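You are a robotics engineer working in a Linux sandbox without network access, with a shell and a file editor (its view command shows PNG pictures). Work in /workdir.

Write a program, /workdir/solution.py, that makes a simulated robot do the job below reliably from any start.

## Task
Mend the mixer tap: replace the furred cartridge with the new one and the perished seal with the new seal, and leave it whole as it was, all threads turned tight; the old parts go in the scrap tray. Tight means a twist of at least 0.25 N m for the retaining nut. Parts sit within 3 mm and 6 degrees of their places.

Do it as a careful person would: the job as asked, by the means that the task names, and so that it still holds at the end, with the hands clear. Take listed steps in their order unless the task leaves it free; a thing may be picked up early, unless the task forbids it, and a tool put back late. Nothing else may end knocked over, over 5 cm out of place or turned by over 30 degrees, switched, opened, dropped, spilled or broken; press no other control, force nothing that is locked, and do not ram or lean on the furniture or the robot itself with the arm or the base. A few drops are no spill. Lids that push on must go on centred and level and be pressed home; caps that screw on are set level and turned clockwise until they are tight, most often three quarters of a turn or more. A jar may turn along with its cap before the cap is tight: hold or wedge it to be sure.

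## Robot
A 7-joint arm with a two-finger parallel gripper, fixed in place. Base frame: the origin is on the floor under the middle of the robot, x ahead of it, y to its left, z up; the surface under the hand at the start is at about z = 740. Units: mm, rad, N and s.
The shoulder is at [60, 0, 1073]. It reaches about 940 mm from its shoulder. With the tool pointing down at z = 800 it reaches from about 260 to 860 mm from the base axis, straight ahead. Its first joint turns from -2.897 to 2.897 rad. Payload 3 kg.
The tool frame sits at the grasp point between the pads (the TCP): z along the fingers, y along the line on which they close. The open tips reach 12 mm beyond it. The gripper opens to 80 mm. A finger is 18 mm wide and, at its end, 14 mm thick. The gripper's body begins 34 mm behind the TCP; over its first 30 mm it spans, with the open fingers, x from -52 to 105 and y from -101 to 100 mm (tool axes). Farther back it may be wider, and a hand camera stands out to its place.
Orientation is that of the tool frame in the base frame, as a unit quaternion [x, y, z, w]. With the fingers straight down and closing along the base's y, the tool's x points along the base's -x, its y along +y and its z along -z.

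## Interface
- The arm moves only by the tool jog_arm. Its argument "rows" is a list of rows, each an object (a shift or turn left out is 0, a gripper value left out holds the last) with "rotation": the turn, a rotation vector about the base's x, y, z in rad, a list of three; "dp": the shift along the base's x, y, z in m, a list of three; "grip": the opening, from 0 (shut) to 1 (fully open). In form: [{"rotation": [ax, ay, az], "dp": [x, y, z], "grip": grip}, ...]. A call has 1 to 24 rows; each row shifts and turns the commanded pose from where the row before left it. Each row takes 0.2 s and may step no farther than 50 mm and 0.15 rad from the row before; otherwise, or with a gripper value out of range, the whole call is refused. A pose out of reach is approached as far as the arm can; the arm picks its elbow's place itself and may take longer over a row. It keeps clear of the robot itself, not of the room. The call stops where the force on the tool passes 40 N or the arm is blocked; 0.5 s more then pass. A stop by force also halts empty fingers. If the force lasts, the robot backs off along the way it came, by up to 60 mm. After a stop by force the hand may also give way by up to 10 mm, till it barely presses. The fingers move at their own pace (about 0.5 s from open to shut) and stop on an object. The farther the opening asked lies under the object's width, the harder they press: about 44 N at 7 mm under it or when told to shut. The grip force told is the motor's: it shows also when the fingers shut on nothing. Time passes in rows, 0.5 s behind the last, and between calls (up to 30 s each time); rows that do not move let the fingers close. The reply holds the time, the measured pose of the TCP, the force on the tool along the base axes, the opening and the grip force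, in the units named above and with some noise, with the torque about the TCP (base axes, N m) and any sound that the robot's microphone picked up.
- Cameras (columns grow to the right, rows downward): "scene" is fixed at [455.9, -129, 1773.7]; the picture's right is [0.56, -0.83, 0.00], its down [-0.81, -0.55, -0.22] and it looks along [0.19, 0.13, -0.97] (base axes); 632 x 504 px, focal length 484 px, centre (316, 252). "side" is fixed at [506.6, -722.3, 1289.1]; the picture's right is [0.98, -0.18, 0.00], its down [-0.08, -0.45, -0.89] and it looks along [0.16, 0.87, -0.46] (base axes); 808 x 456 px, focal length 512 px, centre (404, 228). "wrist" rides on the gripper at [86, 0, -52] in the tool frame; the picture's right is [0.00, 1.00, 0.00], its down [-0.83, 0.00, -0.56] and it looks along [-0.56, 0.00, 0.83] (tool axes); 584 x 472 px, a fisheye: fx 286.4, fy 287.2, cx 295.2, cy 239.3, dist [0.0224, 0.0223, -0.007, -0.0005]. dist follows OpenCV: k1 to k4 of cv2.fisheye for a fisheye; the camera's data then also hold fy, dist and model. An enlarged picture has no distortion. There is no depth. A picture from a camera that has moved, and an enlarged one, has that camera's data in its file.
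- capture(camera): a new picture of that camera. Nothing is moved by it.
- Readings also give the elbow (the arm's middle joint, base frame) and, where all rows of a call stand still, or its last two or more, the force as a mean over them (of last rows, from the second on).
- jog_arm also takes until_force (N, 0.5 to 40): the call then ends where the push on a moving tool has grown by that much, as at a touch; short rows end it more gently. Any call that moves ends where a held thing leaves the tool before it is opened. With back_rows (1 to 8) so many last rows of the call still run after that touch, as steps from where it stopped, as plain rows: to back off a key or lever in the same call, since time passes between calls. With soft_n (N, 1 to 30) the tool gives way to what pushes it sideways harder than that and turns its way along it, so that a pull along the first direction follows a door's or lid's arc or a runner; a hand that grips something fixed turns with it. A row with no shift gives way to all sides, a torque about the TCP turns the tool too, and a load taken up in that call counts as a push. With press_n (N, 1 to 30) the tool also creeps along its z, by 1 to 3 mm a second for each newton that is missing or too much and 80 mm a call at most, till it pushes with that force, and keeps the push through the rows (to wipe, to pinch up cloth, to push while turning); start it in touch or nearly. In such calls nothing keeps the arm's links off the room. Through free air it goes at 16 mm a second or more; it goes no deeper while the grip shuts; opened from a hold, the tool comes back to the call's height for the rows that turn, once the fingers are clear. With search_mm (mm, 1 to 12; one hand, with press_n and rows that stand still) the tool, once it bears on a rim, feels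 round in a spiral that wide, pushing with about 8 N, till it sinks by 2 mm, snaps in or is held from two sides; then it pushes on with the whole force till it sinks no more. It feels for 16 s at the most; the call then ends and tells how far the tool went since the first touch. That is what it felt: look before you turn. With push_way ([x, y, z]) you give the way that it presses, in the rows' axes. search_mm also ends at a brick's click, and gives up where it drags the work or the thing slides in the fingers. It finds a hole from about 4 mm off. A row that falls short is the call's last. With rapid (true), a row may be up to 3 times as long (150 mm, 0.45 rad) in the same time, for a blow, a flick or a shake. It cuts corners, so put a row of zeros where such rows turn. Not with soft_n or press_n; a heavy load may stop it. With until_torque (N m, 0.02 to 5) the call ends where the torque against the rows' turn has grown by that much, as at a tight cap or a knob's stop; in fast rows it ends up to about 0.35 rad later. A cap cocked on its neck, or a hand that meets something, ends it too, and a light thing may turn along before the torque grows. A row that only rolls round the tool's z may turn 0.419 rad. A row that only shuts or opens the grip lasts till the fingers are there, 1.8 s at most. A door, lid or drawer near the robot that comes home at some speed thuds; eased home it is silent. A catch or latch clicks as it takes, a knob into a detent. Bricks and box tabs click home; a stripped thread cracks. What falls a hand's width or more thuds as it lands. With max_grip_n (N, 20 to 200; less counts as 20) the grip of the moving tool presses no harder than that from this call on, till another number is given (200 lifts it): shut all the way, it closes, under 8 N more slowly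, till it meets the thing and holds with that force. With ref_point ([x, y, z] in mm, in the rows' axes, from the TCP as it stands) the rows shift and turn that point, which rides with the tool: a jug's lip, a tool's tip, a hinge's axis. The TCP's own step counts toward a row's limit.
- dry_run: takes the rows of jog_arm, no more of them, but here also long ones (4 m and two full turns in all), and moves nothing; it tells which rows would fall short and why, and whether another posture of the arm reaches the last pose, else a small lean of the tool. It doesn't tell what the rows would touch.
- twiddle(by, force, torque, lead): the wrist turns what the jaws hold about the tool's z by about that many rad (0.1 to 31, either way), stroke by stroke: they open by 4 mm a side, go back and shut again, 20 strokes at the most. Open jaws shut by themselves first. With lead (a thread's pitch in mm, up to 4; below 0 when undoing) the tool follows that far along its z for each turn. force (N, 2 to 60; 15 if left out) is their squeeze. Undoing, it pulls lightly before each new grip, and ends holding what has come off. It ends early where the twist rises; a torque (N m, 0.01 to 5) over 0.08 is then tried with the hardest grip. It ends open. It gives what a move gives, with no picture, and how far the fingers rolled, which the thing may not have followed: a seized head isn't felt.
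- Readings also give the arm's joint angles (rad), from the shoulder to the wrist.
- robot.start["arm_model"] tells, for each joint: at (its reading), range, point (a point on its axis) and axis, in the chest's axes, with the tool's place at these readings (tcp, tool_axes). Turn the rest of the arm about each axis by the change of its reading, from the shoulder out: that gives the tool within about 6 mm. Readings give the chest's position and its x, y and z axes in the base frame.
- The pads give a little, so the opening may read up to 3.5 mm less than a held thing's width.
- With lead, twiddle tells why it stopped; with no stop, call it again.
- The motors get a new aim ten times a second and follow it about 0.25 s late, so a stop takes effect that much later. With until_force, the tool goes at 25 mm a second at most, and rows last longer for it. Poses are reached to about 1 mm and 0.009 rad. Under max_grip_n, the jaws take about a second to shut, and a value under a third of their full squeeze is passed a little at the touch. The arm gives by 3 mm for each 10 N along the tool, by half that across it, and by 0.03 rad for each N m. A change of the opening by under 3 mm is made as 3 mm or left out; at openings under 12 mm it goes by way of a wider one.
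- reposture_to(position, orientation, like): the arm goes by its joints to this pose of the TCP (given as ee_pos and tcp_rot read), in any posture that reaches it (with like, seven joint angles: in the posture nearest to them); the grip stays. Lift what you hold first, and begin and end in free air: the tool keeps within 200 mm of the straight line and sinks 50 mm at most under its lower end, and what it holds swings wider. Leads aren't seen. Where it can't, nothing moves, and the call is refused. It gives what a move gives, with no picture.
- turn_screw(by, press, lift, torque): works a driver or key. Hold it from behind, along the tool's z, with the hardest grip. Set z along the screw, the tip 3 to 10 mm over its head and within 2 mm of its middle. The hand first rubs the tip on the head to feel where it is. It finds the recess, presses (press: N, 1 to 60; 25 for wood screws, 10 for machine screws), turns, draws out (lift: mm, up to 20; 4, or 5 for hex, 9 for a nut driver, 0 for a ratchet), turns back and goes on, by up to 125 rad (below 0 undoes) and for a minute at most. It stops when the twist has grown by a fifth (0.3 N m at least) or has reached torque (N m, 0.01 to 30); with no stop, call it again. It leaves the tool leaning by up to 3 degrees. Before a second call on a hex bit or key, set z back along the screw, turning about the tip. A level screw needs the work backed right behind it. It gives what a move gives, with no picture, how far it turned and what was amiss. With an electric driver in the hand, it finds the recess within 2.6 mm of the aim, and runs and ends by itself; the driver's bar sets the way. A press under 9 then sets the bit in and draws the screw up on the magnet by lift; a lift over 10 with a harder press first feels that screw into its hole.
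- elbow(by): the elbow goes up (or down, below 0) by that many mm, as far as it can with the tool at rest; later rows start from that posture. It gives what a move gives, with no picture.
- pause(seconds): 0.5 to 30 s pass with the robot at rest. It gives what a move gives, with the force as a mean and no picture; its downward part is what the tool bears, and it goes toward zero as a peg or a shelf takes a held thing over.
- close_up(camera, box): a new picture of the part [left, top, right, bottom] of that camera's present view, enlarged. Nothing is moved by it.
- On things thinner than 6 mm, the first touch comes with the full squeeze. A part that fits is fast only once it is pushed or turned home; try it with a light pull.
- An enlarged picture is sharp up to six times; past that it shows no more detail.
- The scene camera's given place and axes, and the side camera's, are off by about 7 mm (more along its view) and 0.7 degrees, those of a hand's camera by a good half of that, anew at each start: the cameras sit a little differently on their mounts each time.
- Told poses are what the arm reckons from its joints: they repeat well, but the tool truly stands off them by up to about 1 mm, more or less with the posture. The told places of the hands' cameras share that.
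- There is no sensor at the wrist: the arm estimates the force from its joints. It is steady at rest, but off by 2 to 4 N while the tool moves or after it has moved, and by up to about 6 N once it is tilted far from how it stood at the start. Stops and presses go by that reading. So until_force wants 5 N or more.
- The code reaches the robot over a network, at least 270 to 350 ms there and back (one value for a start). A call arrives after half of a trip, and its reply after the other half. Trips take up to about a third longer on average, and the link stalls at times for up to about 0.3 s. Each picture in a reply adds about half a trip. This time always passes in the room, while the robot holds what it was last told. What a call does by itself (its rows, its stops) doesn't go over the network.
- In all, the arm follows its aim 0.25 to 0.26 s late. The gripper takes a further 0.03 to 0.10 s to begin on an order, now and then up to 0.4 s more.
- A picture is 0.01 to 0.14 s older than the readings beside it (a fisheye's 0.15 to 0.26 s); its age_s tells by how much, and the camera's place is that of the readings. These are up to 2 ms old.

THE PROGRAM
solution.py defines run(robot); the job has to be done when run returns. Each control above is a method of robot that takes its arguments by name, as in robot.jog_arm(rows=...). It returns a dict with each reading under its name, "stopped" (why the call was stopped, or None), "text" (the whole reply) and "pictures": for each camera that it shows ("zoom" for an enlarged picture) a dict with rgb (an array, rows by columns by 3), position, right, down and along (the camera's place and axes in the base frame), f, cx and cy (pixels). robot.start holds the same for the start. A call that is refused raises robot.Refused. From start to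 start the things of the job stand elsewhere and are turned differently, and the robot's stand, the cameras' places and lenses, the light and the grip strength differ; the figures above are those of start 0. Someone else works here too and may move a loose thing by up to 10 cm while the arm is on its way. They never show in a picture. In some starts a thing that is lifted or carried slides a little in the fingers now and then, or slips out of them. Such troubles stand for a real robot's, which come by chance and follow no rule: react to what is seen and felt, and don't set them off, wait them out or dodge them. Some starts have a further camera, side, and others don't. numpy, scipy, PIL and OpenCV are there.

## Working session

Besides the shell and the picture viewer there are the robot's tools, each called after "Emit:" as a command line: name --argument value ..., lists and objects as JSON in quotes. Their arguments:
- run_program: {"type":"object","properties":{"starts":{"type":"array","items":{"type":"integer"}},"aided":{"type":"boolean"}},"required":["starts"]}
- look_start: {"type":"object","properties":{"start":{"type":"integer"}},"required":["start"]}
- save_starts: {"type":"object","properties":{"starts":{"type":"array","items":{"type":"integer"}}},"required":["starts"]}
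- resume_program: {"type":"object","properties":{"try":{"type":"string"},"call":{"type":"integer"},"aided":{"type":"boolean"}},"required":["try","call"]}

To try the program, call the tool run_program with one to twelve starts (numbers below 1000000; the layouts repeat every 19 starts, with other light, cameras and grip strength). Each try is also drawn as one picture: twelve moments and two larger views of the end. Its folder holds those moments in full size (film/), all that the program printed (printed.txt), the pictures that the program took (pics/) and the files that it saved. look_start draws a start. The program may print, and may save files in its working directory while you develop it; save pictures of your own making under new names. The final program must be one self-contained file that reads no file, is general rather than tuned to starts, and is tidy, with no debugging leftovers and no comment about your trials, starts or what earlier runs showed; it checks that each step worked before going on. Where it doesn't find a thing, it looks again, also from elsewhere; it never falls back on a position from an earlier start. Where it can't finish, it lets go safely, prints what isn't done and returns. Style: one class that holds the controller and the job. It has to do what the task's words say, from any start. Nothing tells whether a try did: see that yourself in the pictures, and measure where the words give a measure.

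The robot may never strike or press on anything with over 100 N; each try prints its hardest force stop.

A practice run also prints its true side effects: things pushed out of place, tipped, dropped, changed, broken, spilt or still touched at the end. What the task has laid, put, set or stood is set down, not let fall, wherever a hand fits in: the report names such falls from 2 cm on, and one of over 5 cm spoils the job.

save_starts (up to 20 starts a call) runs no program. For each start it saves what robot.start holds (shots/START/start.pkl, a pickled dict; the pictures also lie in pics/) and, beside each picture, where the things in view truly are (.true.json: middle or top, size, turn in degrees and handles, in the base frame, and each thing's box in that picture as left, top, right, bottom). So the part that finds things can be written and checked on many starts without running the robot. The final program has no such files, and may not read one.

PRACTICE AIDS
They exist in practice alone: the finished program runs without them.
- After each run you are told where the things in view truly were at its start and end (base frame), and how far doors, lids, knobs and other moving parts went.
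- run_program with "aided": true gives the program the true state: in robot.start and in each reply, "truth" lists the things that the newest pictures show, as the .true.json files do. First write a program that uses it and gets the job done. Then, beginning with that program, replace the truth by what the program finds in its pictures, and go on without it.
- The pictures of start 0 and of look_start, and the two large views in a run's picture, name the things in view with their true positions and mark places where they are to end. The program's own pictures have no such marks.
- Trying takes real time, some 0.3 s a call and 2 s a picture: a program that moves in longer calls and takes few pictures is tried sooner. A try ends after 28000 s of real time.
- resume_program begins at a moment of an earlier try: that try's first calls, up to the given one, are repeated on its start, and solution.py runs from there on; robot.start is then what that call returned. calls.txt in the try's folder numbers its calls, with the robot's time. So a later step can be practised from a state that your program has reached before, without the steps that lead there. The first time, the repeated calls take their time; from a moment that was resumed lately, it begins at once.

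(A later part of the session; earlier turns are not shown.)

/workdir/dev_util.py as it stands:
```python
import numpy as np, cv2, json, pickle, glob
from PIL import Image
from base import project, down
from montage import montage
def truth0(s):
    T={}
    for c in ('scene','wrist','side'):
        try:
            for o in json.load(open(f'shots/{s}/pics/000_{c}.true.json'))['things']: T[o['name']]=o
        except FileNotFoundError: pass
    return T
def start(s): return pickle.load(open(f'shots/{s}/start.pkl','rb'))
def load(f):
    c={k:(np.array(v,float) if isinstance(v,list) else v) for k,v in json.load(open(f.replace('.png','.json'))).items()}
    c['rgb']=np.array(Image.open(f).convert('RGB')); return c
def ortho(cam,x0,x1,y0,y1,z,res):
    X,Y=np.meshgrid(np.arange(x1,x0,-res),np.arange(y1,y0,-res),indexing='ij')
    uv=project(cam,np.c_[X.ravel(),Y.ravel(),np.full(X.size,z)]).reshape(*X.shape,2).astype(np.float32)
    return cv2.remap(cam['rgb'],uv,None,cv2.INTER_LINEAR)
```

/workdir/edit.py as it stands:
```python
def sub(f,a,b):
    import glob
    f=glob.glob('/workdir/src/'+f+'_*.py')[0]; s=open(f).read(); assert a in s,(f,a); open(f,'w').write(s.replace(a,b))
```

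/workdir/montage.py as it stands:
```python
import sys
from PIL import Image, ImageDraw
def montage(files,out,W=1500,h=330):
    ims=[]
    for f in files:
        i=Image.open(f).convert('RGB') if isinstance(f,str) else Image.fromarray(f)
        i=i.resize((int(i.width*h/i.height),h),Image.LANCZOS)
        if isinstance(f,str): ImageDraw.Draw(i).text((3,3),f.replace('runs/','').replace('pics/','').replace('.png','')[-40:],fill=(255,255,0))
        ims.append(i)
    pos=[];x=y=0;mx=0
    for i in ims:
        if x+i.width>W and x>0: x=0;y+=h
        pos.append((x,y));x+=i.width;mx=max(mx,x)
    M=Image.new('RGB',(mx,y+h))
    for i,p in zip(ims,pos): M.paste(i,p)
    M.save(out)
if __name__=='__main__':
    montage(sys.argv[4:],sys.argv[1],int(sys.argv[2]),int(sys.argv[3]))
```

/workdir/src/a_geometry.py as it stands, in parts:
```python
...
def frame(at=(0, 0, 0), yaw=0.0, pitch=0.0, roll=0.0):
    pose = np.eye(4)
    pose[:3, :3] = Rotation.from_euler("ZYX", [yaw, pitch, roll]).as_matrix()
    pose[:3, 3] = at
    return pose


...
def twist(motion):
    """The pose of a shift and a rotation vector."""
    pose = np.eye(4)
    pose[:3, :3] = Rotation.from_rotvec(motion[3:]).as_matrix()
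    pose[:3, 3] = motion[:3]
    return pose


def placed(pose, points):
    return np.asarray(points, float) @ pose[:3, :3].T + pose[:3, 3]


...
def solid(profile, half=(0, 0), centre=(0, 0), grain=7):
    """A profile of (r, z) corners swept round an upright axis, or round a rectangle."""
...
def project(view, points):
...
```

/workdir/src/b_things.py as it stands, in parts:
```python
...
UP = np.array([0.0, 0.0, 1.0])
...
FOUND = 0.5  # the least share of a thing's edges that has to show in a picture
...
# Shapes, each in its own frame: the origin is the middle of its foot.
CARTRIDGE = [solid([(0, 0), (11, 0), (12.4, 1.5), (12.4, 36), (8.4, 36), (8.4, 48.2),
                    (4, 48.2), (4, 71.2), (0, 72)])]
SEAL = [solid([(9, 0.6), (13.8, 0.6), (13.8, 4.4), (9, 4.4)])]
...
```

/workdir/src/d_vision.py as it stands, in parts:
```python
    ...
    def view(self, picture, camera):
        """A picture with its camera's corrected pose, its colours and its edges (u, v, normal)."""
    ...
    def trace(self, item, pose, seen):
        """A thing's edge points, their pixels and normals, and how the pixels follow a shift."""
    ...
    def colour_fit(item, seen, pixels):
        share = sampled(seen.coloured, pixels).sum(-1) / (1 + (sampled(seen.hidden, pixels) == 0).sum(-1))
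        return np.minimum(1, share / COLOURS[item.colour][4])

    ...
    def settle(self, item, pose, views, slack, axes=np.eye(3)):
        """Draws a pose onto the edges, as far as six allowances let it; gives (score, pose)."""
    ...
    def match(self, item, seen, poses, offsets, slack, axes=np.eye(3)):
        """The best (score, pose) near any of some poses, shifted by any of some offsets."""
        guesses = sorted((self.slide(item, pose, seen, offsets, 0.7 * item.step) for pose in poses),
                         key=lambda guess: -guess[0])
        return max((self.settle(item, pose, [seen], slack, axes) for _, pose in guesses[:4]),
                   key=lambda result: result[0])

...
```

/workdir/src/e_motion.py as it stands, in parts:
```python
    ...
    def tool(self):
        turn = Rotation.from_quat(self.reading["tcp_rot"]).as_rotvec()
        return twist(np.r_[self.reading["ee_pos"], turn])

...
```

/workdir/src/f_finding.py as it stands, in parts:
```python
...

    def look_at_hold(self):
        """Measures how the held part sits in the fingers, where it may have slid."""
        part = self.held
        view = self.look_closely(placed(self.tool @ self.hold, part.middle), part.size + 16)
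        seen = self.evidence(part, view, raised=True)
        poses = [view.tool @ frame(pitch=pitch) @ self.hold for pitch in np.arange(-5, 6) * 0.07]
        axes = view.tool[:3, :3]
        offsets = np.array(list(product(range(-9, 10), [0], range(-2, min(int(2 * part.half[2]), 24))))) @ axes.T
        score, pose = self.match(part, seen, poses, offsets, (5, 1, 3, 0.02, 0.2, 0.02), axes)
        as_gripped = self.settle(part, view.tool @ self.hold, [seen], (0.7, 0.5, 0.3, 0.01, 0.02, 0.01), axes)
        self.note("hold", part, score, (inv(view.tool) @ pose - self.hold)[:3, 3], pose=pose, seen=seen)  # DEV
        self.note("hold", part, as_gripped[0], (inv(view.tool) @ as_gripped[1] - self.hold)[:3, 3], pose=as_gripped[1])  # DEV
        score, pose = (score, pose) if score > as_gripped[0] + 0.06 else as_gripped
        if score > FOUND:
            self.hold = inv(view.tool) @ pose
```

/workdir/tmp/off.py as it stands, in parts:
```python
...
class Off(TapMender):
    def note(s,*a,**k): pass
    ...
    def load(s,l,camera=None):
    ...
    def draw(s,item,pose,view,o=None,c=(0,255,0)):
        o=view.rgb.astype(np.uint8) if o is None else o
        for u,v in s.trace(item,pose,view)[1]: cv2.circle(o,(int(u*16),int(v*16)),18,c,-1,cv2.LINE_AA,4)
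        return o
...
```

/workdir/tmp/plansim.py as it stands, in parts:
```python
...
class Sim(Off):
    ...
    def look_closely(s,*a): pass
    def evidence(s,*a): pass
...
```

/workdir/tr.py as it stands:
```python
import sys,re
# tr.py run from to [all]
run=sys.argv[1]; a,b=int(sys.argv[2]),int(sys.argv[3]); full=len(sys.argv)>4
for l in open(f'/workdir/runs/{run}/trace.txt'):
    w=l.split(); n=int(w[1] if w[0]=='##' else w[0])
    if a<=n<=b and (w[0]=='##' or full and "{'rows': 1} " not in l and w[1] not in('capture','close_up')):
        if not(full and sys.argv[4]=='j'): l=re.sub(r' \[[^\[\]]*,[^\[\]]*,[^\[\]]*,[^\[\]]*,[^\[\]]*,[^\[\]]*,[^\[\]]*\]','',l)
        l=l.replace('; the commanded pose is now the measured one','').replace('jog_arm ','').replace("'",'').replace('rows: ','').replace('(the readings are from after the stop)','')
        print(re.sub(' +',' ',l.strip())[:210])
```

```bash
cd /workdir; cp -r src tmp/src_v1; python3 - <<'E'
from edit import sub
sub('d','''    def settle(self, item, pose, views, slack, axes=np.eye(3)):
        """Draws a pose onto the edges, as far as six allowances let it; gives (score, pose)."""
        middle = placed(pose, item.middle)
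''','''    def settle(self, item, pose, views, slack, pivot=None):
        """Draws a pose onto the edges, as far as its slack about a pivot lets it; gives (score, pose)."""
        middle = placed(pose, item.middle)
        pivot = frame(middle) if pivot is None else pivot
        axes = pivot[:3, :3]
''')
sub('d','np.cross(points - middle, slopes) @ axes','np.cross(points - pivot[:3, 3], slopes) @ axes')
sub('d','''            pose = frame(middle) @ twist(np.r_[axes @ step[:3], axes @ step[3:]]) @ frame(-middle) @ pose
            middle = placed(pose, item.middle)
''','''            pose = pivot @ twist(step) @ inv(pivot) @ pose
''')
sub('d','def match(self, item, seen, poses, offsets, slack, axes=np.eye(3)):','def match(self, item, seen, poses, offsets, slack, pivot=None):')
sub('d','self.settle(item, pose, [seen], slack, axes)','self.settle(item, pose, [seen], slack, pivot)')
E
cat > tmp/h2.py <<'E'
from off import *
D=pickle.load(open('tmp/holds.pkl','rb'))
def est(s,view,sx):
    part=s.held; seen=s.evidence(part,view,raised=True)
    pads=view.tool@frame(6*UP)
    poses=[pads@frame(pitch=p)@inv(pads)@view.tool@s.hold for p in np.arange(-8,9)*0.1]
    offsets=np.arange(-12,24)[:,None]*view.tool[:3,2]
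    return s.match(part,seen,poses,offsets,(sx,0.7,3,0.03,0.1,0.01),pads),seen
for name in sys.argv[1:]:
  for sx in (0.1,0.3):
    E=[];ims=[]
    for l in D:
        if name not in l['held'] or '019' in l['run'] or (l['run'].endswith('t12') and l['n']>145): continue
        v=m.load(l); (sc,p),seen=est(m,v,sx); e=(placed(p,m.held.middle)-l['t']['centre'])@v.tool[:3,:3]
        d=inv(v.tool@m.hold)@p
        E.append([sc*10,*e,np.degrees(np.arccos(p[2,2]))-l['t']['tilt'],*-l['e']])
    E=np.array(E); print(name,sx,len(E),'mean',E.mean(0),'sd',E.std(0),'max',abs(E).max(0),'minscore',E[:,0].min().round(1))
E
python3 tmp/h2.py "new seal" "new cart" nut dome handle furred perished
```

```text
new seal 0.1 16 mean [ 8.2 -0.   0.2 -0.7 -1.5  0.   0.1  0.9] sd [0.4 1.  0.5 0.9 1.5 1.  0.5 1.2] max [8.9 1.9 1.  3.5 4.  1.9 1.3 3.5] minscore 7.6
new seal 0.3 16 mean [ 8.2 -0.   0.2 -0.7 -1.5  0.   0.1  0.9] sd [0.4 1.  0.5 0.9 1.4 1.  0.5 1.2] max [8.9 1.9 1.  3.5 4.  1.9 1.3 3.5] minscore 7.6
new cart 0.1 17 mean [ 6.2 -0.4  0.2  0.6  3.1 -0.5  0.  -0.3] sd [1.6 1.5 0.6 2.7 6.2 1.3 0.7 0.9] max [ 7.7  3.   1.4 10.  23.4  3.3  1.5  1.7] minscore 1.7
new cart 0.3 17 mean [ 6.2 -0.4  0.2  0.6  3.1 -0.5  0.  -0.3] sd [1.6 1.5 0.6 2.7 6.2 1.3 0.7 0.9] max [ 7.7  3.   1.4 10.  23.5  3.3  1.5  1.7] minscore 1.7
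nut 0.1 32 mean [ 8.5  0.1  0.1 -0.8  0.2  0.1 -0.  -1. ] sd [0.3 0.9 0.6 1.1 1.  1.  0.4 0.9] max [8.8 2.5 1.4 2.9 2.1 2.5 1.3 2.7] minscore 7.8
nut 0.3 32 mean [ 8.5  0.1  0.1 -0.8  0.2  0.1 -0.  -1. ] sd [0.2 0.9 0.6 1.  1.  1.  0.4 0.9] max [8.8 2.5 1.4 2.9 2.1 2.5 1.3 2.7] minscore 7.9
dome 0.1 30 mean [ 8.1  0.6  0.1 -1.   0.2  0.5  0.1 -1.3] sd [0.3 0.9 0.8 0.6 0.3 1.  0.6 0.8] max [8.5 2.  1.6 2.6 0.8 2.1 1.5 3.9] minscore 7.3
dome 0.3 30 mean [ 8.1  0.6  0.1 -1.   0.2  0.5  0.1 -1.3] sd [0.3 0.9 0.8 0.6 0.3 1.  0.6 0.8] max [8.5 2.  1.6 2.6 0.8 2.1 1.5 3.9] minscore 7.3
handle 0.1 29 mean [ 7.7 -0.2  0.1  0.   0.5 -0.2  0.1 -1.1] sd [0.5 1.  0.6 0.9 1.2 1.  0.6 2.4] max [ 8.5  2.7  1.3  2.7  3.   2.5  1.4 12.8] minscore 6.3
handle 0.3 29 mean [ 7.7 -0.2  0.1 -0.   0.4 -0.2  0.1 -1.1] sd [0.5 1.  0.6 0.9 1.1 1.  0.6 2.4] max [ 8.6  2.5  1.3  2.6  2.9  2.5  1.4 12.8] minscore 6.4
furred 0.1 16 mean [ 7.1 -0.2  0.2 -0.3  0.5 -0.2  0.1  0. ] sd [0.5 1.1 0.7 0.8 0.5 1.1 0.6 0.7] max [7.7 1.9 1.3 2.5 1.9 2.  1.1 1.6] minscore 5.6
furred 0.3 16 mean [ 7.1 -0.2  0.2 -0.3  0.5 -0.2  0.1  0. ] sd [0.5 1.1 0.7 0.8 0.5 1.1 0.6 0.7] max [7.7 1.9 1.3 2.5 1.9 2.  1.1 1.6] minscore 5.6
perished 0.1 16 mean [ 8.3  0.1  0.2 -0.8 -0.2  0.2  0.1  0.1] sd [0.4 1.1 0.6 0.7 0.8 1.  0.6 0.8] max [8.8 2.6 1.2 1.9 1.7 2.5 1.4 1.8] minscore 7.3
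perished 0.3 16 mean [ 8.3  0.1  0.2 -0.8 -0.1  0.2  0.1  0.1] sd [0.4 1.1 0.6 0.7 0.8 1.  0.6 0.8] max [8.8 2.6 1.2 1.9 1.7 2.5 1.4 1.8] minscore 7.3
```

```bash
cd /workdir; cat > tmp/h3.py <<'E'
import sys; sys.argv=sys.argv[:1]
from h2 import *
fs=[]
for l in D:
    if 'new cart' not in l['held'] or '019' in l['run']: continue
    v=m.load(l); (sc,p),seen=est(m,v,.2); e=(placed(p,m.held.middle)-l['t']['centre'])@v.tool[:3,:3]
    cf=m.colour_fit(m.held,seen,project(seen,placed(p,m.held.skin)))
    print(l['run'],l['n'],round(sc,2),round(cf,2),e,round(np.degrees(np.arccos(p[2,2]))),l['t']['tilt'])
    if sc<0.63 or len(fs)<1:
        o=m.draw(m.held,p,v); o[seen.hidden>0]//=2; h,w=o.shape[:2]; f=f"tmp/h_{l['run'][5:]}_{l['n']}.png"; Image.fromarray(o[:,w//4:3*w//4]).save(f); fs.append(f)
import os; os.system('python3 montage.py tmp/m1.png 1800 700 '+' '.join(fs))
E
python3 tmp/h3.py
```

```text
runs/021_start0 153 0.6 1.0 [-0.1  0.3 -2.5] 4 1
runs/021_start14 145 0.77 1.0 [ 0.6 -1.4 -0.6] 0 1
runs/021_start2 147 0.6 1.0 [-0.7 -0.3 -1.4] 4 1
runs/021_start5 149 0.77 1.0 [0.4 0.6 0.8] 2 2
runs/022_start1 167 0.69 1.0 [2.  0.2 0.4] 1 1
runs/022_start10 149 0.35 0.68 [ 2.7 -0.3  2.3] 26 3
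runs/022_start11 148 0.76 1.0 [ 1.  -0.2 -1.1] 1 1
runs/022_start12 144 0.52 1.0 [-1.  -0.5 -0.8] 2 4
runs/022_start12 151 0.61 1.0 [-8.9  0.8  5.6] 11 4
runs/022_start12 158 0.31 0.57 [-19.   -0.4  23.3] 48 43
runs/022_start13 150 0.68 1.0 [-0.1  0.7 -1.2] 4 1
runs/022_start15 149 0.67 1.0 [-0.2  0.8  0.7] 2 3
runs/022_start3 148 0.74 1.0 [-2.8  0.4  0.6] 0 1
runs/022_start4 150 0.76 1.0 [-2.9  1.2  1. ] 3 1
runs/022_start6 170 0.55 1.0 [-3.  -0.4 -0.7] 6 1
runs/022_start7 163 0.17 0.36 [-0.5  0.1  2.5] 11 1
runs/022_start7 179 0.48 1.0 [-0.8  0.7 10. ] 10 1
runs/022_start8 149 0.76 1.0 [-0.8  1.   0.3] 1 2
runs/022_start9 144 0.75 1.0 [ 0.   0.6 -0.7] 2 4
```

View /workdir/tmp/m1.png

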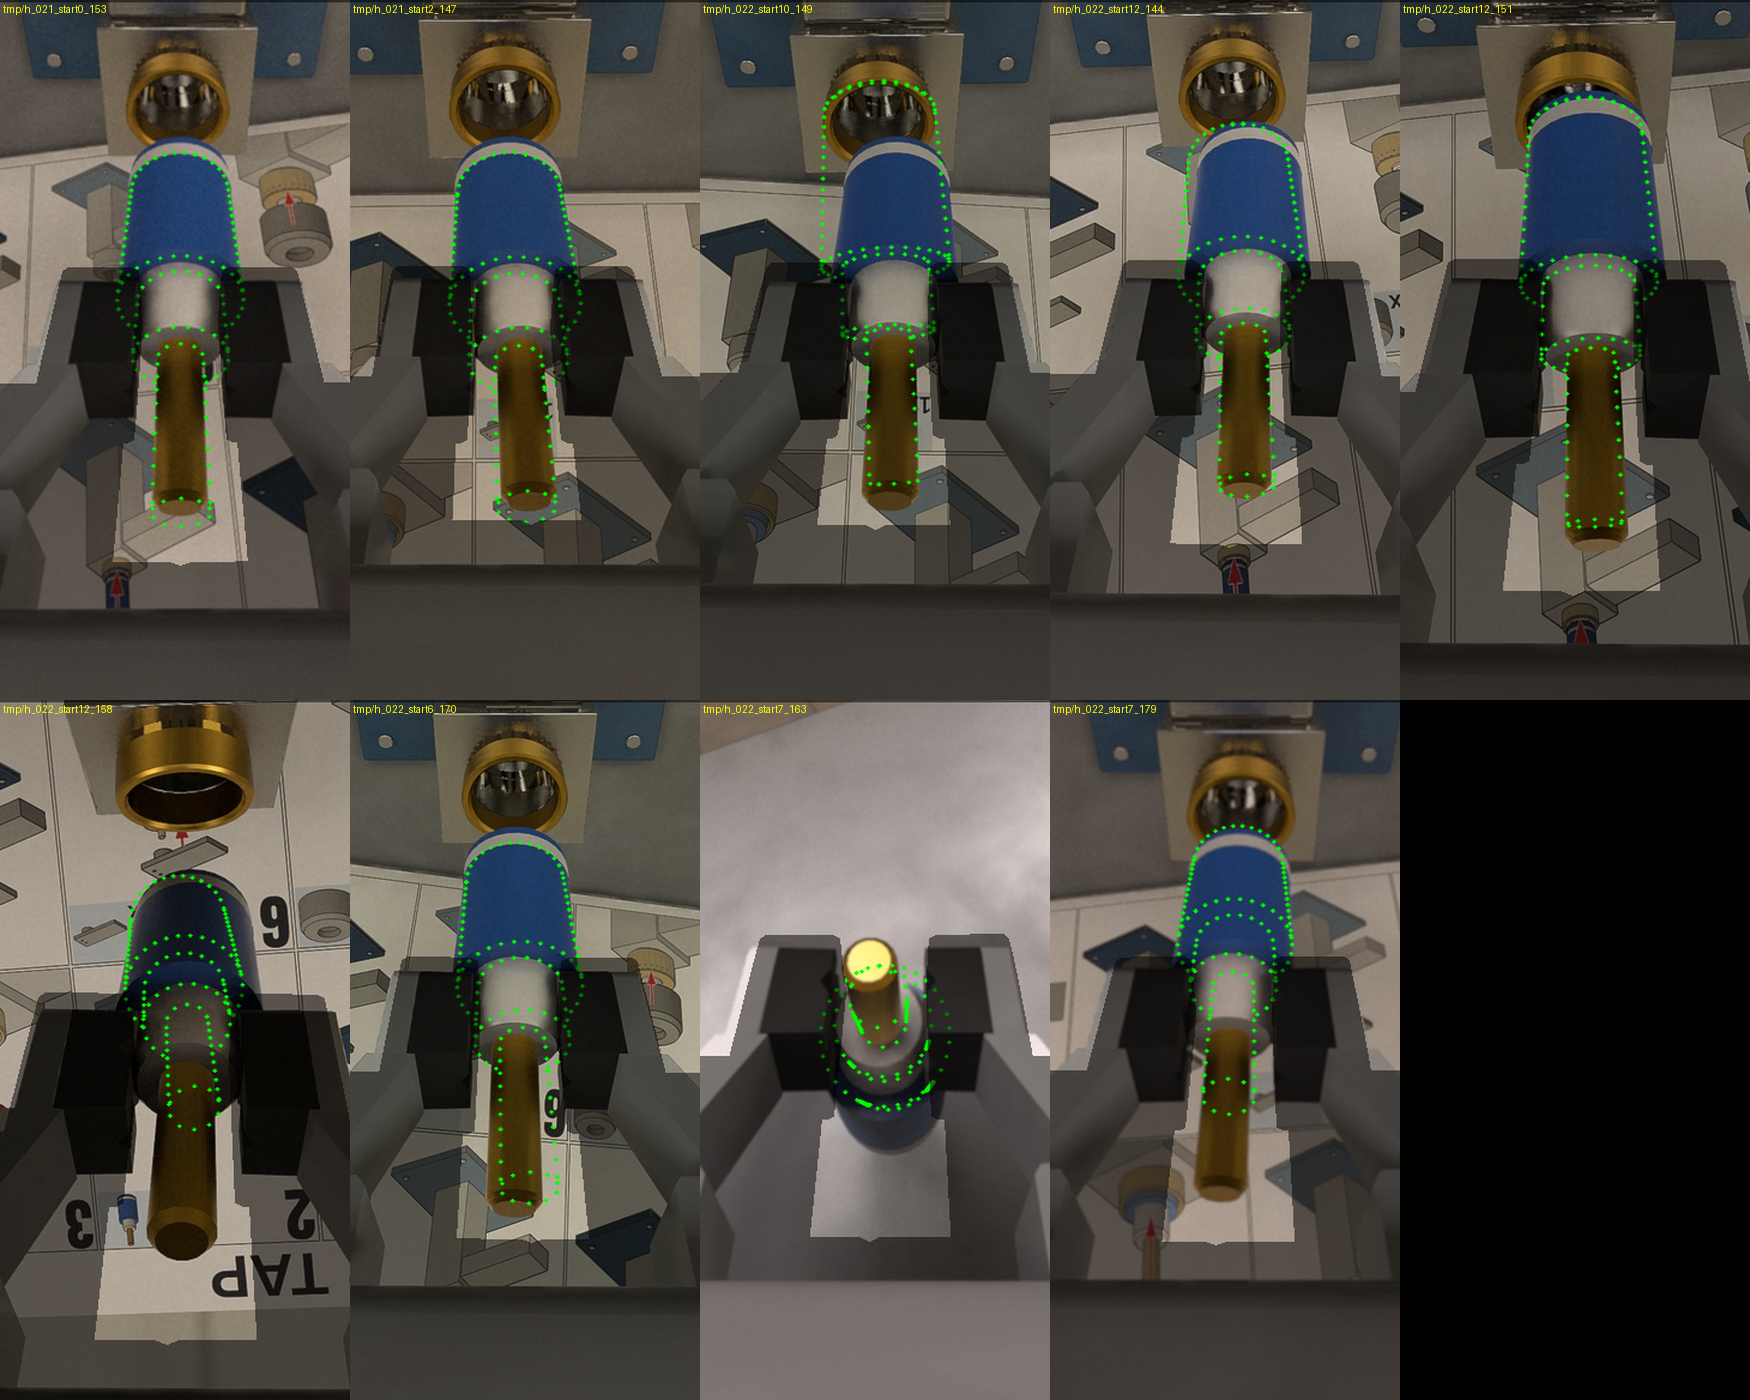

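```bash
cd /workdir; cat > tmp/h4.py <<'E'
from off import *
D=[l for l in pickle.load(open('tmp/holds.pkl','rb')) if 'new cart' in l['held'] and '019' not in l['run']]
def est(s,view,seen):
    part=s.held
    pads=view.tool@frame(6*UP)
    poses=[pads@frame(pitch=p,roll=r)@inv(pads)@view.tool@s.hold for p in np.arange(-8,9)*0.1 for r in (-.06,0,.06)]
    offsets=np.arange(-12,24)[:,None]*view.tool[:3,2]
    return s.match(part,seen,poses,offsets,(.2,0.7,3,0.05,0.1,0.02),pads)
V=[]
for l in D: v=m.load(l); V.append((v,m.evidence(m.held,v,True)))
P={'a':[(0,0),(11,0),(12.4,1.2),(12.4,3),(12.4,7),(12.4,36),(8.4,36),(8.4,48.2),(4,48.2),(4,70.8),(3,72),(0,72)],
 'b':[(0,0),(11,0),(12.4,1.2),(12.4,3),(12.4,7),(12.4,35.5),(8.4,36),(8.4,47.5),(4,48.2),(4,71),(3,72),(0,72)],
 'c':[(0,0),(11,0),(12.4,1.2),(12.4,3.5),(12.4,7),(12.4,36),(8.4,36),(8.4,49),(4,50),(4,71.5),(3,72.5),(0,72.5)]}
for k,prof in P.items():
    m.new_cartridge.shape[0]=solid(prof); out=[]
    for l,(v,seen) in zip(D,V):
        m.hold=l['hold']; m.tap.pose=l['poses']['tap']; sc,p=est(m,v,seen); e=(placed(p,m.held.middle)-l['t']['centre'])@v.tool[:3,:3]
        out.append([sc*100,*e,np.degrees(np.arcsin((inv(v.tool)@p)[0,2]))])
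    print(k); print(np.array(out).T)
E
time python3 tmp/h4.py
```

```text
a
[[ 73.4  77.2  43.4  80.   49.9  69.1  78.   76.8  70.6  33.   77.7  69.4  79.1  80.6  78.6  17.8  73.1  80.8  79.1]
 [  0.7   0.3   3.8   0.3   0.7  -1.1   0.7  -0.9  -8.3 -18.4   0.7   0.1  -2.6  -2.9  -1.9  -0.5   0.2  -0.6   0.2]
 [  0.3  -1.3  -0.7   0.6  -0.6   0.6  -0.2   0.5   1.1   1.4   0.7   0.6   0.3   1.2  -1.1   0.4   0.5   1.    0.6]
 [ -0.4  -0.3  20.2   0.6   9.7  -0.9  -1.4  -0.7   5.9  14.8   0.    0.5   0.7   0.5  -0.9   2.1   0.2   0.4  -0.6]
 [  0.  -12.4 -27.7 -19.3   6.3   0.7   0.7  -1.3 -16.   18.4  -1.1  -4.4  -1.8  -2.   -1.5  66.1   1.6  -2.2  -4.1]]
b
[[ 73.6  74.   75.4  80.3  51.   68.4  78.3  76.   69.2  32.3  78.2  67.7  79.5  80.7  78.8  15.2  73.3  81.1  79.6]
 [  0.4   0.4  -0.2   0.2   0.8  -1.1   0.7  -0.9  -8.2 -18.6   0.6   0.   -2.6  -2.9  -2.   -0.5   0.2  -0.6   0.3]
 [  0.3  -1.4  -0.3   0.6  -0.5   0.7  -0.2   0.5   1.1  -0.3   0.7   0.6   0.3   1.2  -1.1   0.5   0.5   1.    0.6]
 [ -0.5  -0.8   0.8   0.6   9.2  -1.   -1.4  -0.7   5.7  16.8  -0.    0.5   0.7   0.5  -0.9   2.8   0.2   0.4  -0.6]
 [  1.1 -12.9   1.3 -19.2   5.9   0.6   0.8  -1.2 -16.4  18.7  -0.9  -3.8  -1.8  -1.8  -1.4  65.3   1.6  -2.1  -4.3]]
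c
[[ 73.3  74.4  75.2  81.3  73.8  67.5  75.4  75.5  68.7  32.8  78.   67.9  79.5  80.6  78.2  14.3  71.1  81.2  79.4]
 [  0.6   0.3  -0.2   0.2   1.8  -1.1   0.6  -1.   -8.3 -18.6   0.6   0.   -2.7  -3.   -2.   -0.5   0.2  -0.6   0.2]
 [  0.3  -1.3  -0.3   0.6   0.3   0.6  -0.2   0.5   1.1  -0.3   0.7   0.5   0.4   1.2  -1.1   0.3   0.5   1.    0.6]
 [  0.    0.2   1.1   1.1   0.7  -0.7  -1.1  -0.2   6.1  16.7   0.4   1.    1.2   0.9  -0.4   2.    0.5   0.8  -0.1]
 [  0.5 -12.1   1.6 -19.   -0.5   0.7   1.3  -0.9 -15.9  18.6  -0.7  -3.6  -1.5  -1.6  -1.1  66.5   2.2  -1.8  -3.8]]
real	0m18.125s
user	0m17.750s
sys	0m0.604s
```

```bash
cd /workdir; sed -i 's/V.append((v,m.evidence(m.held,v,True)))/V.append((v,m.evidence(m.held,v,True))); V[-1][1].coloured[:]=1/' tmp/h4.py; sed -i "s/^ 'c':.*/ 'c':[(0,0),(11,0),(12.4,1.2),(12.4,3),(12.4,7),(12.4,35.5),(8.4,36),(8.4,48.2),(4,49),(4,71),(3,72),(0,72)]}/" tmp/h4.py; python3 tmp/h4.py
```

```text
a
[[ 73.5  77.5  68.3  79.9  73.8  69.1  79.4  49.   69.   70.3  78.1  69.3  79.   75.7  78.7  59.3  73.1  77.1  79.1]
 [  0.7   0.3   0.    0.3   1.9  -1.1   0.9   4.3  -8.3 -16.    0.7   0.1  -2.6  -2.6  -1.9  -0.6   0.3  -0.2   0.2]
 [  0.3  -1.4  -0.7   0.6   0.3   0.6  -0.2  -0.1   1.1   1.4   0.6   0.6   0.3   1.2  -1.1   0.4   0.5   1.    0.6]
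 [ -0.5  -0.3   0.7   0.6   0.2  -0.9  -1.3   1.2   6.   11.7   0.    0.5   0.7   0.9  -0.9  -5.3   0.3   0.9  -0.6]
 [  0.  -12.4   0.1 -19.3  -1.    0.7  -0.2 -36.7 -15.9   2.8  -1.3  -4.4  -1.9  -4.7  -1.6  65.8   0.6  -5.2  -4.1]]
b
[[ 74.   75.5  77.9  80.3  61.1  68.4  79.3  52.2  68.2  68.7  78.2  67.1  79.5  80.7  79.1  59.4  73.4  50.7  79.6]
 [  0.6   0.4  -0.    0.2   1.9  -1.1   0.8   4.7  -8.2 -15.9   0.7   0.3  -2.6  -2.9  -2.   -0.6   0.3   4.8   0.3]
 [  0.3  -1.4  -0.3   0.6  -0.3   0.7  -0.3  -0.1   1.1   1.4   0.6   0.6   0.3   1.2  -1.1   0.4   0.6  -0.1   0.6]
 [ -0.4  -0.5   0.8   0.6   0.2  -1.   -1.3   2.    5.7  11.3   0.   -0.3   0.7   0.5  -0.9  -5.3   0.3   0.6  -0.6]
 [  0.2 -12.5   0.4 -19.2  -0.9   0.6  -0.1 -43.9 -16.3   2.6  -1.2  -5.6  -1.8  -1.8  -1.4  65.8   0.7 -40.3  -4.3]]
c
[[ 74.5  75.6  77.6  80.8  74.4  68.9  79.6  51.2  70.3  69.1  78.8  68.4  80.1  81.2  79.2  62.1  74.4  52.5  80.4]
 [  0.7   0.3  -0.    0.2   1.8  -1.1   0.8   4.7  -7.4 -16.1   0.7   0.1  -2.6  -2.9  -2.   -0.5   0.3   4.9   0.3]
 [  0.3  -1.3  -0.3   0.6   0.3   0.6  -0.2  -0.1   1.1   1.4   0.6   0.5   0.4   1.2  -1.1   0.5   0.5  -0.1   0.6]
 [ -0.4  -0.2   0.9   0.6   0.3  -0.9  -1.2   2.    4.1  12.    0.1   0.6   0.8   0.5  -0.8  -2.2   0.3   0.4  -0.5]
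 [  0.1 -12.3   0.4 -19.3  -0.8   0.6  -0.1 -43.8 -17.7   3.1  -1.2  -4.3  -1.8  -1.9  -1.4  73.2   0.7 -40.4  -4.4]]
```

```bash
cd /workdir; python3 - <<'E'
from edit import sub
import re
sub('b','''CARTRIDGE = [solid([(0, 0), (11, 0), (12.4, 1.5), (12.4, 36), (8.4, 36), (8.4, 48.2),
                    (4, 48.2), (4, 71.2), (0, 72)])]''','''CARTRIDGE = [solid([(0, 0), (11, 0), (12.4, 1.2), (12.4, 3), (12.4, 7), (12.4, 35.5), (8.4, 36),
                    (8.4, 48.2), (4, 49), (4, 71), (3, 72), (0, 72)])]''')
s=open('src/f_finding.py').read(); s=s[:s.index('    def look_at_hold')]+'''    def look_at_hold(self):
        """Measures how the held part sits in the fingers, where it may have slid and swung."""
        part = self.held
        view = self.look_closely(placed(self.tool @ self.hold, part.middle), part.size + 20)
        seen = self.evidence(part, view, raised=True)
        seen.coloured[:] = 1
        pads = view.tool @ frame(6 * UP)
        slides = np.arange(-24, 10)[:, None] * UP
        best, hold = FOUND, self.hold
        for pitch in sorted(np.arange(-8, 9) / 10, key=abs):
            poses = [pads @ frame(pitch=pitch, roll=roll) @ frame(-6 * UP) @ hold for roll in (-0.06, 0, 0.06)]
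            score, pose = self.match(part, seen, poses, slides, (0.3, 0.7, 3, 0.05, 0.1, 0.02), pads)
            if score > best + 0.03:
                best, self.hold = score, inv(view.tool) @ pose
        self.note("hold", part, best, (self.hold - hold)[:3, 3], pose=view.tool @ self.hold, seen=seen)  # DEV
'''
open('src/f_finding.py','w').write(s)
E
cat > tmp/h2.py <<'E'
from off import *
D=pickle.load(open('tmp/holds.pkl','rb'))
for name in sys.argv[1:]:
    E=[]
    for l in D:
        if name not in l['held'] or (l['run'].endswith('t12') and l['n']>145): continue
        v=m.load(l); m.look_closely=lambda *a: v; m.note=lambda *a,**k: setattr(m,'sc',a[2]); m.look_at_hold(); p=v.tool@m.hold
        e=(placed(p,m.held.middle)-l['t']['centre'])@v.tool[:3,:3]
        E.append([m.sc*10,*e,np.degrees(np.arccos(p[2,2]))-l['t']['tilt']])
        if norm(e)>3.5 or abs(E[-1][-1])>4.5: print(l['run'],l['n'],np.array(E[-1]),l['e'])
    E=np.array(E); print(name,len(E),'mean',E.mean(0),'sd',E.std(0),'max',abs(E).max(0),'minscore',E[:,0].min().round(1))
E
time python3 tmp/h2.py "new seal" "new cart" nut dome handle furred perished
```

```text
new seal 16 mean [ 8.4 -0.   0.2 -0.7 -0. ] sd [0.3 1.  0.5 0.9 1. ] max [8.9 1.9 1.1 3.4 2.5] minscore 7.9
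new cart 50 mean [ 7.8 -0.2  0.  -0.3  0.2] sd [0.2 1.  0.7 0.9 0.6] max [8.2 2.9 1.5 3.2 2.2] minscore 6.9
nut 32 mean [ 8.5  0.1  0.1 -0.8  0.1] sd [0.3 0.9 0.6 1.  0.8] max [8.8 2.5 1.3 2.9 1.4] minscore 7.9
dome 30 mean [ 8.1  0.6  0.1 -1.   0.3] sd [0.3 1.  0.8 0.6 0.3] max [8.5 2.1 1.6 2.6 0.9] minscore 7.4
handle 29 mean [ 7.8 -0.2  0.  -0.1  0.7] sd [0.4 1.  0.6 0.9 1. ] max [8.6 2.5 1.2 2.6 3.1] minscore 6.8
runs/022_start6 149 [ 7.8 -2.3 -0.9 -2.8  0.4] [2.  0.6 1.4]
furred 16 mean [ 7.6 -0.3  0.2 -0.7  0.2] sd [0.2 1.1 0.7 0.8 0.3] max [8.  2.3 1.3 2.8 0.7] minscore 7.2
runs/022_start6 128 [ 8.2 13.8 -0.4 21.4 23.4] [2.5 0.3 0.7]
perished 16 mean [8.3 1.1 0.2 0.7 1.6] sd [0.4 3.4 0.6 5.4 5.7] max [ 8.8 13.8  1.2 21.4 23.4] minscore 7.6
real	6m25.360s
user	6m25.426s
sys	0m0.384s
```

```bash
cd /workdir; cat > stats.py <<'E'
import sys,glob,re,collections,numpy as np
S=collections.defaultdict(list)
for pat in sys.argv[1:]:
  for f in glob.glob(f'runs/{pat}*/trace.txt'):
    for l in open(f):
        k=re.match(r'## \d+ \d+ (confirm|tray|survey|hold) ([a-z ]+) \[([^\]]*)\] tilt (\d+) ERR \[([^\]]*)\] (\d+) \[?([\d.]+)',l)
        if k:
            c=np.array(k[3].split(),float); e=np.array(k[5].split(),float); ok=np.linalg.norm(e)<{'survey':35 if k[2]=='leaflet' else 12,'tray':8}.get(k[1],5) and (abs(int(k[4])-int(k[6]))<9 or k[2]=='leaflet')
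            S[k[1],k[2],'hi' if c[2]>850 and k[1]=='confirm' else '','' if ok else 'WRONG'].append(float(k[7]))
for k in sorted(S): v=sorted(S[k]); print(*k,len(v),v[-6:] if k[3] else (v[:4],v[len(v)//2]))
E
python3 stats.py 021 022 | grep -v ^hold
```

```text
confirm furred cartridge   16 ([0.78, 0.82, 0.82, 0.83], 0.85)
confirm furred cartridge hi  16 ([0.77, 0.77, 0.77, 0.78], 0.83)
confirm handle   36 ([0.78, 0.79, 0.8, 0.81], 0.91)
confirm handle hi  29 ([0.86, 0.86, 0.86, 0.87], 0.89)
confirm new cartridge   16 ([0.69, 0.7, 0.71, 0.82], 0.84)
confirm new cartridge  WRONG 2 [0.08, 0.17]
confirm new cartridge hi  15 ([0.84, 0.84, 0.85, 0.85], 0.86)
confirm new seal   15 ([0.95, 0.95, 0.95, 0.95], 0.95)
confirm new seal hi  14 ([0.72, 0.72, 0.73, 0.73], 0.74)
confirm new seal hi WRONG 5 [0.55, 0.55, 0.58, 0.59, 0.62]
confirm perished seal   16 ([0.75, 0.95, 0.95, 0.96], 0.97)
confirm perished seal hi  16 ([0.73, 0.74, 0.74, 0.74], 0.74)
confirm retaining nut   31 ([0.91, 0.93, 0.93, 0.94], 0.95)
confirm retaining nut  WRONG 2 [0.0, 0.0]
confirm retaining nut hi  32 ([0.69, 0.72, 0.74, 0.74], 0.75)
confirm trim dome   37 ([0.93, 0.93, 0.93, 0.93], 0.95)
confirm trim dome  WRONG 4 [0.0, 0.0, 0.01, 0.03]
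confirm trim dome hi  30 ([0.79, 0.8, 0.81, 0.81], 0.83)
survey leaflet   16 ([0.57, 0.59, 0.61, 0.63], 0.7)
survey new cartridge   15 ([0.38, 0.51, 0.56, 0.59], 0.62)
survey new cartridge  WRONG 1 [0.55]
survey scrap tray   16 ([0.69, 0.69, 0.7, 0.71], 0.75)
survey spares block   16 ([0.75, 0.76, 0.78, 0.78], 0.79)
tray scrap tray   32 ([0.55, 0.57, 0.58, 0.6], 0.67)
```

```bash
cd /workdir; grep -E "confirm new seal.* 0\.[56][0-9]?$" runs/022*/trace.txt | cut -c6-140; python3 tr.py 022_start6 186 215;  python3 montage.py tmp/m1.png 1600 400 runs/022_start4/o0179* runs/022_start11/o017[89]* runs/022_start11/o018[01]* runs/022_start6/o020[0-8]*
```

```text
022_start11/trace.txt:## 178 49 confirm new seal [788.9  89.3 874.3] tilt 0 ERR [ 0.9 -0.7 -4.7] 27 0.59
022_start11/trace.txt:## 181 49 confirm new seal [787.8  87.7 874.8] tilt 0 ERR [-0.2 -2.3 -4.2] 27 0.55
022_start11/trace.txt:## 185 50 confirm new seal [788.9  89.4 874. ] tilt 0 ERR [ 0.9 -0.6 -5. ] 27 0.58
022_start11/trace.txt:## 188 50 confirm new seal [787.8  87.7 874.4] tilt 0 ERR [-0.2 -2.3 -4.6] 27 0.55
022_start4/trace.txt:## 179 43 confirm new seal [691.7 -10.1 873.2] tilt 0 ERR [ 4.7  0.9 -6.8] 35 0.62
## 193 51 hold new seal [743.6 137.7 928.3] tilt 2 ERR [ 5.6 -0.3 0.3] 2 0.76 [-5. -0.4 0.6]
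## 193 51 hold new seal [738.6 138.2 928.9] tilt 0 ERR [0.6 0.2 0.9] 2 0.4 [0.1 0.1 0. ]
## 195 51 fit new seal [739.1 138.3 885. ] tilt 0 9.08
## 196 51 search new seal [743. 140. 877.6] tilt 1 1.71 stopped in row 4: it sank and bears again, or is held from two sides
## 198 51 press new seal [744.7 139.9 872.5] tilt 1 -3.46
## 203 52 confirm new seal [738.7 139.2 876.2] tilt 0 ERR [-0.3 -1.8 4.2] 0 0.75
## 206 52 confirm retaining nut [538.7 139.8 751.9] tilt 1 ERR [ 1.7 -1.2 1.9] 0 0.95
## 206 55 take retaining nut [538.7 139.8 751.9] tilt 1 [538.6 139.8 758.3] [-0. 1.] 58.5
```

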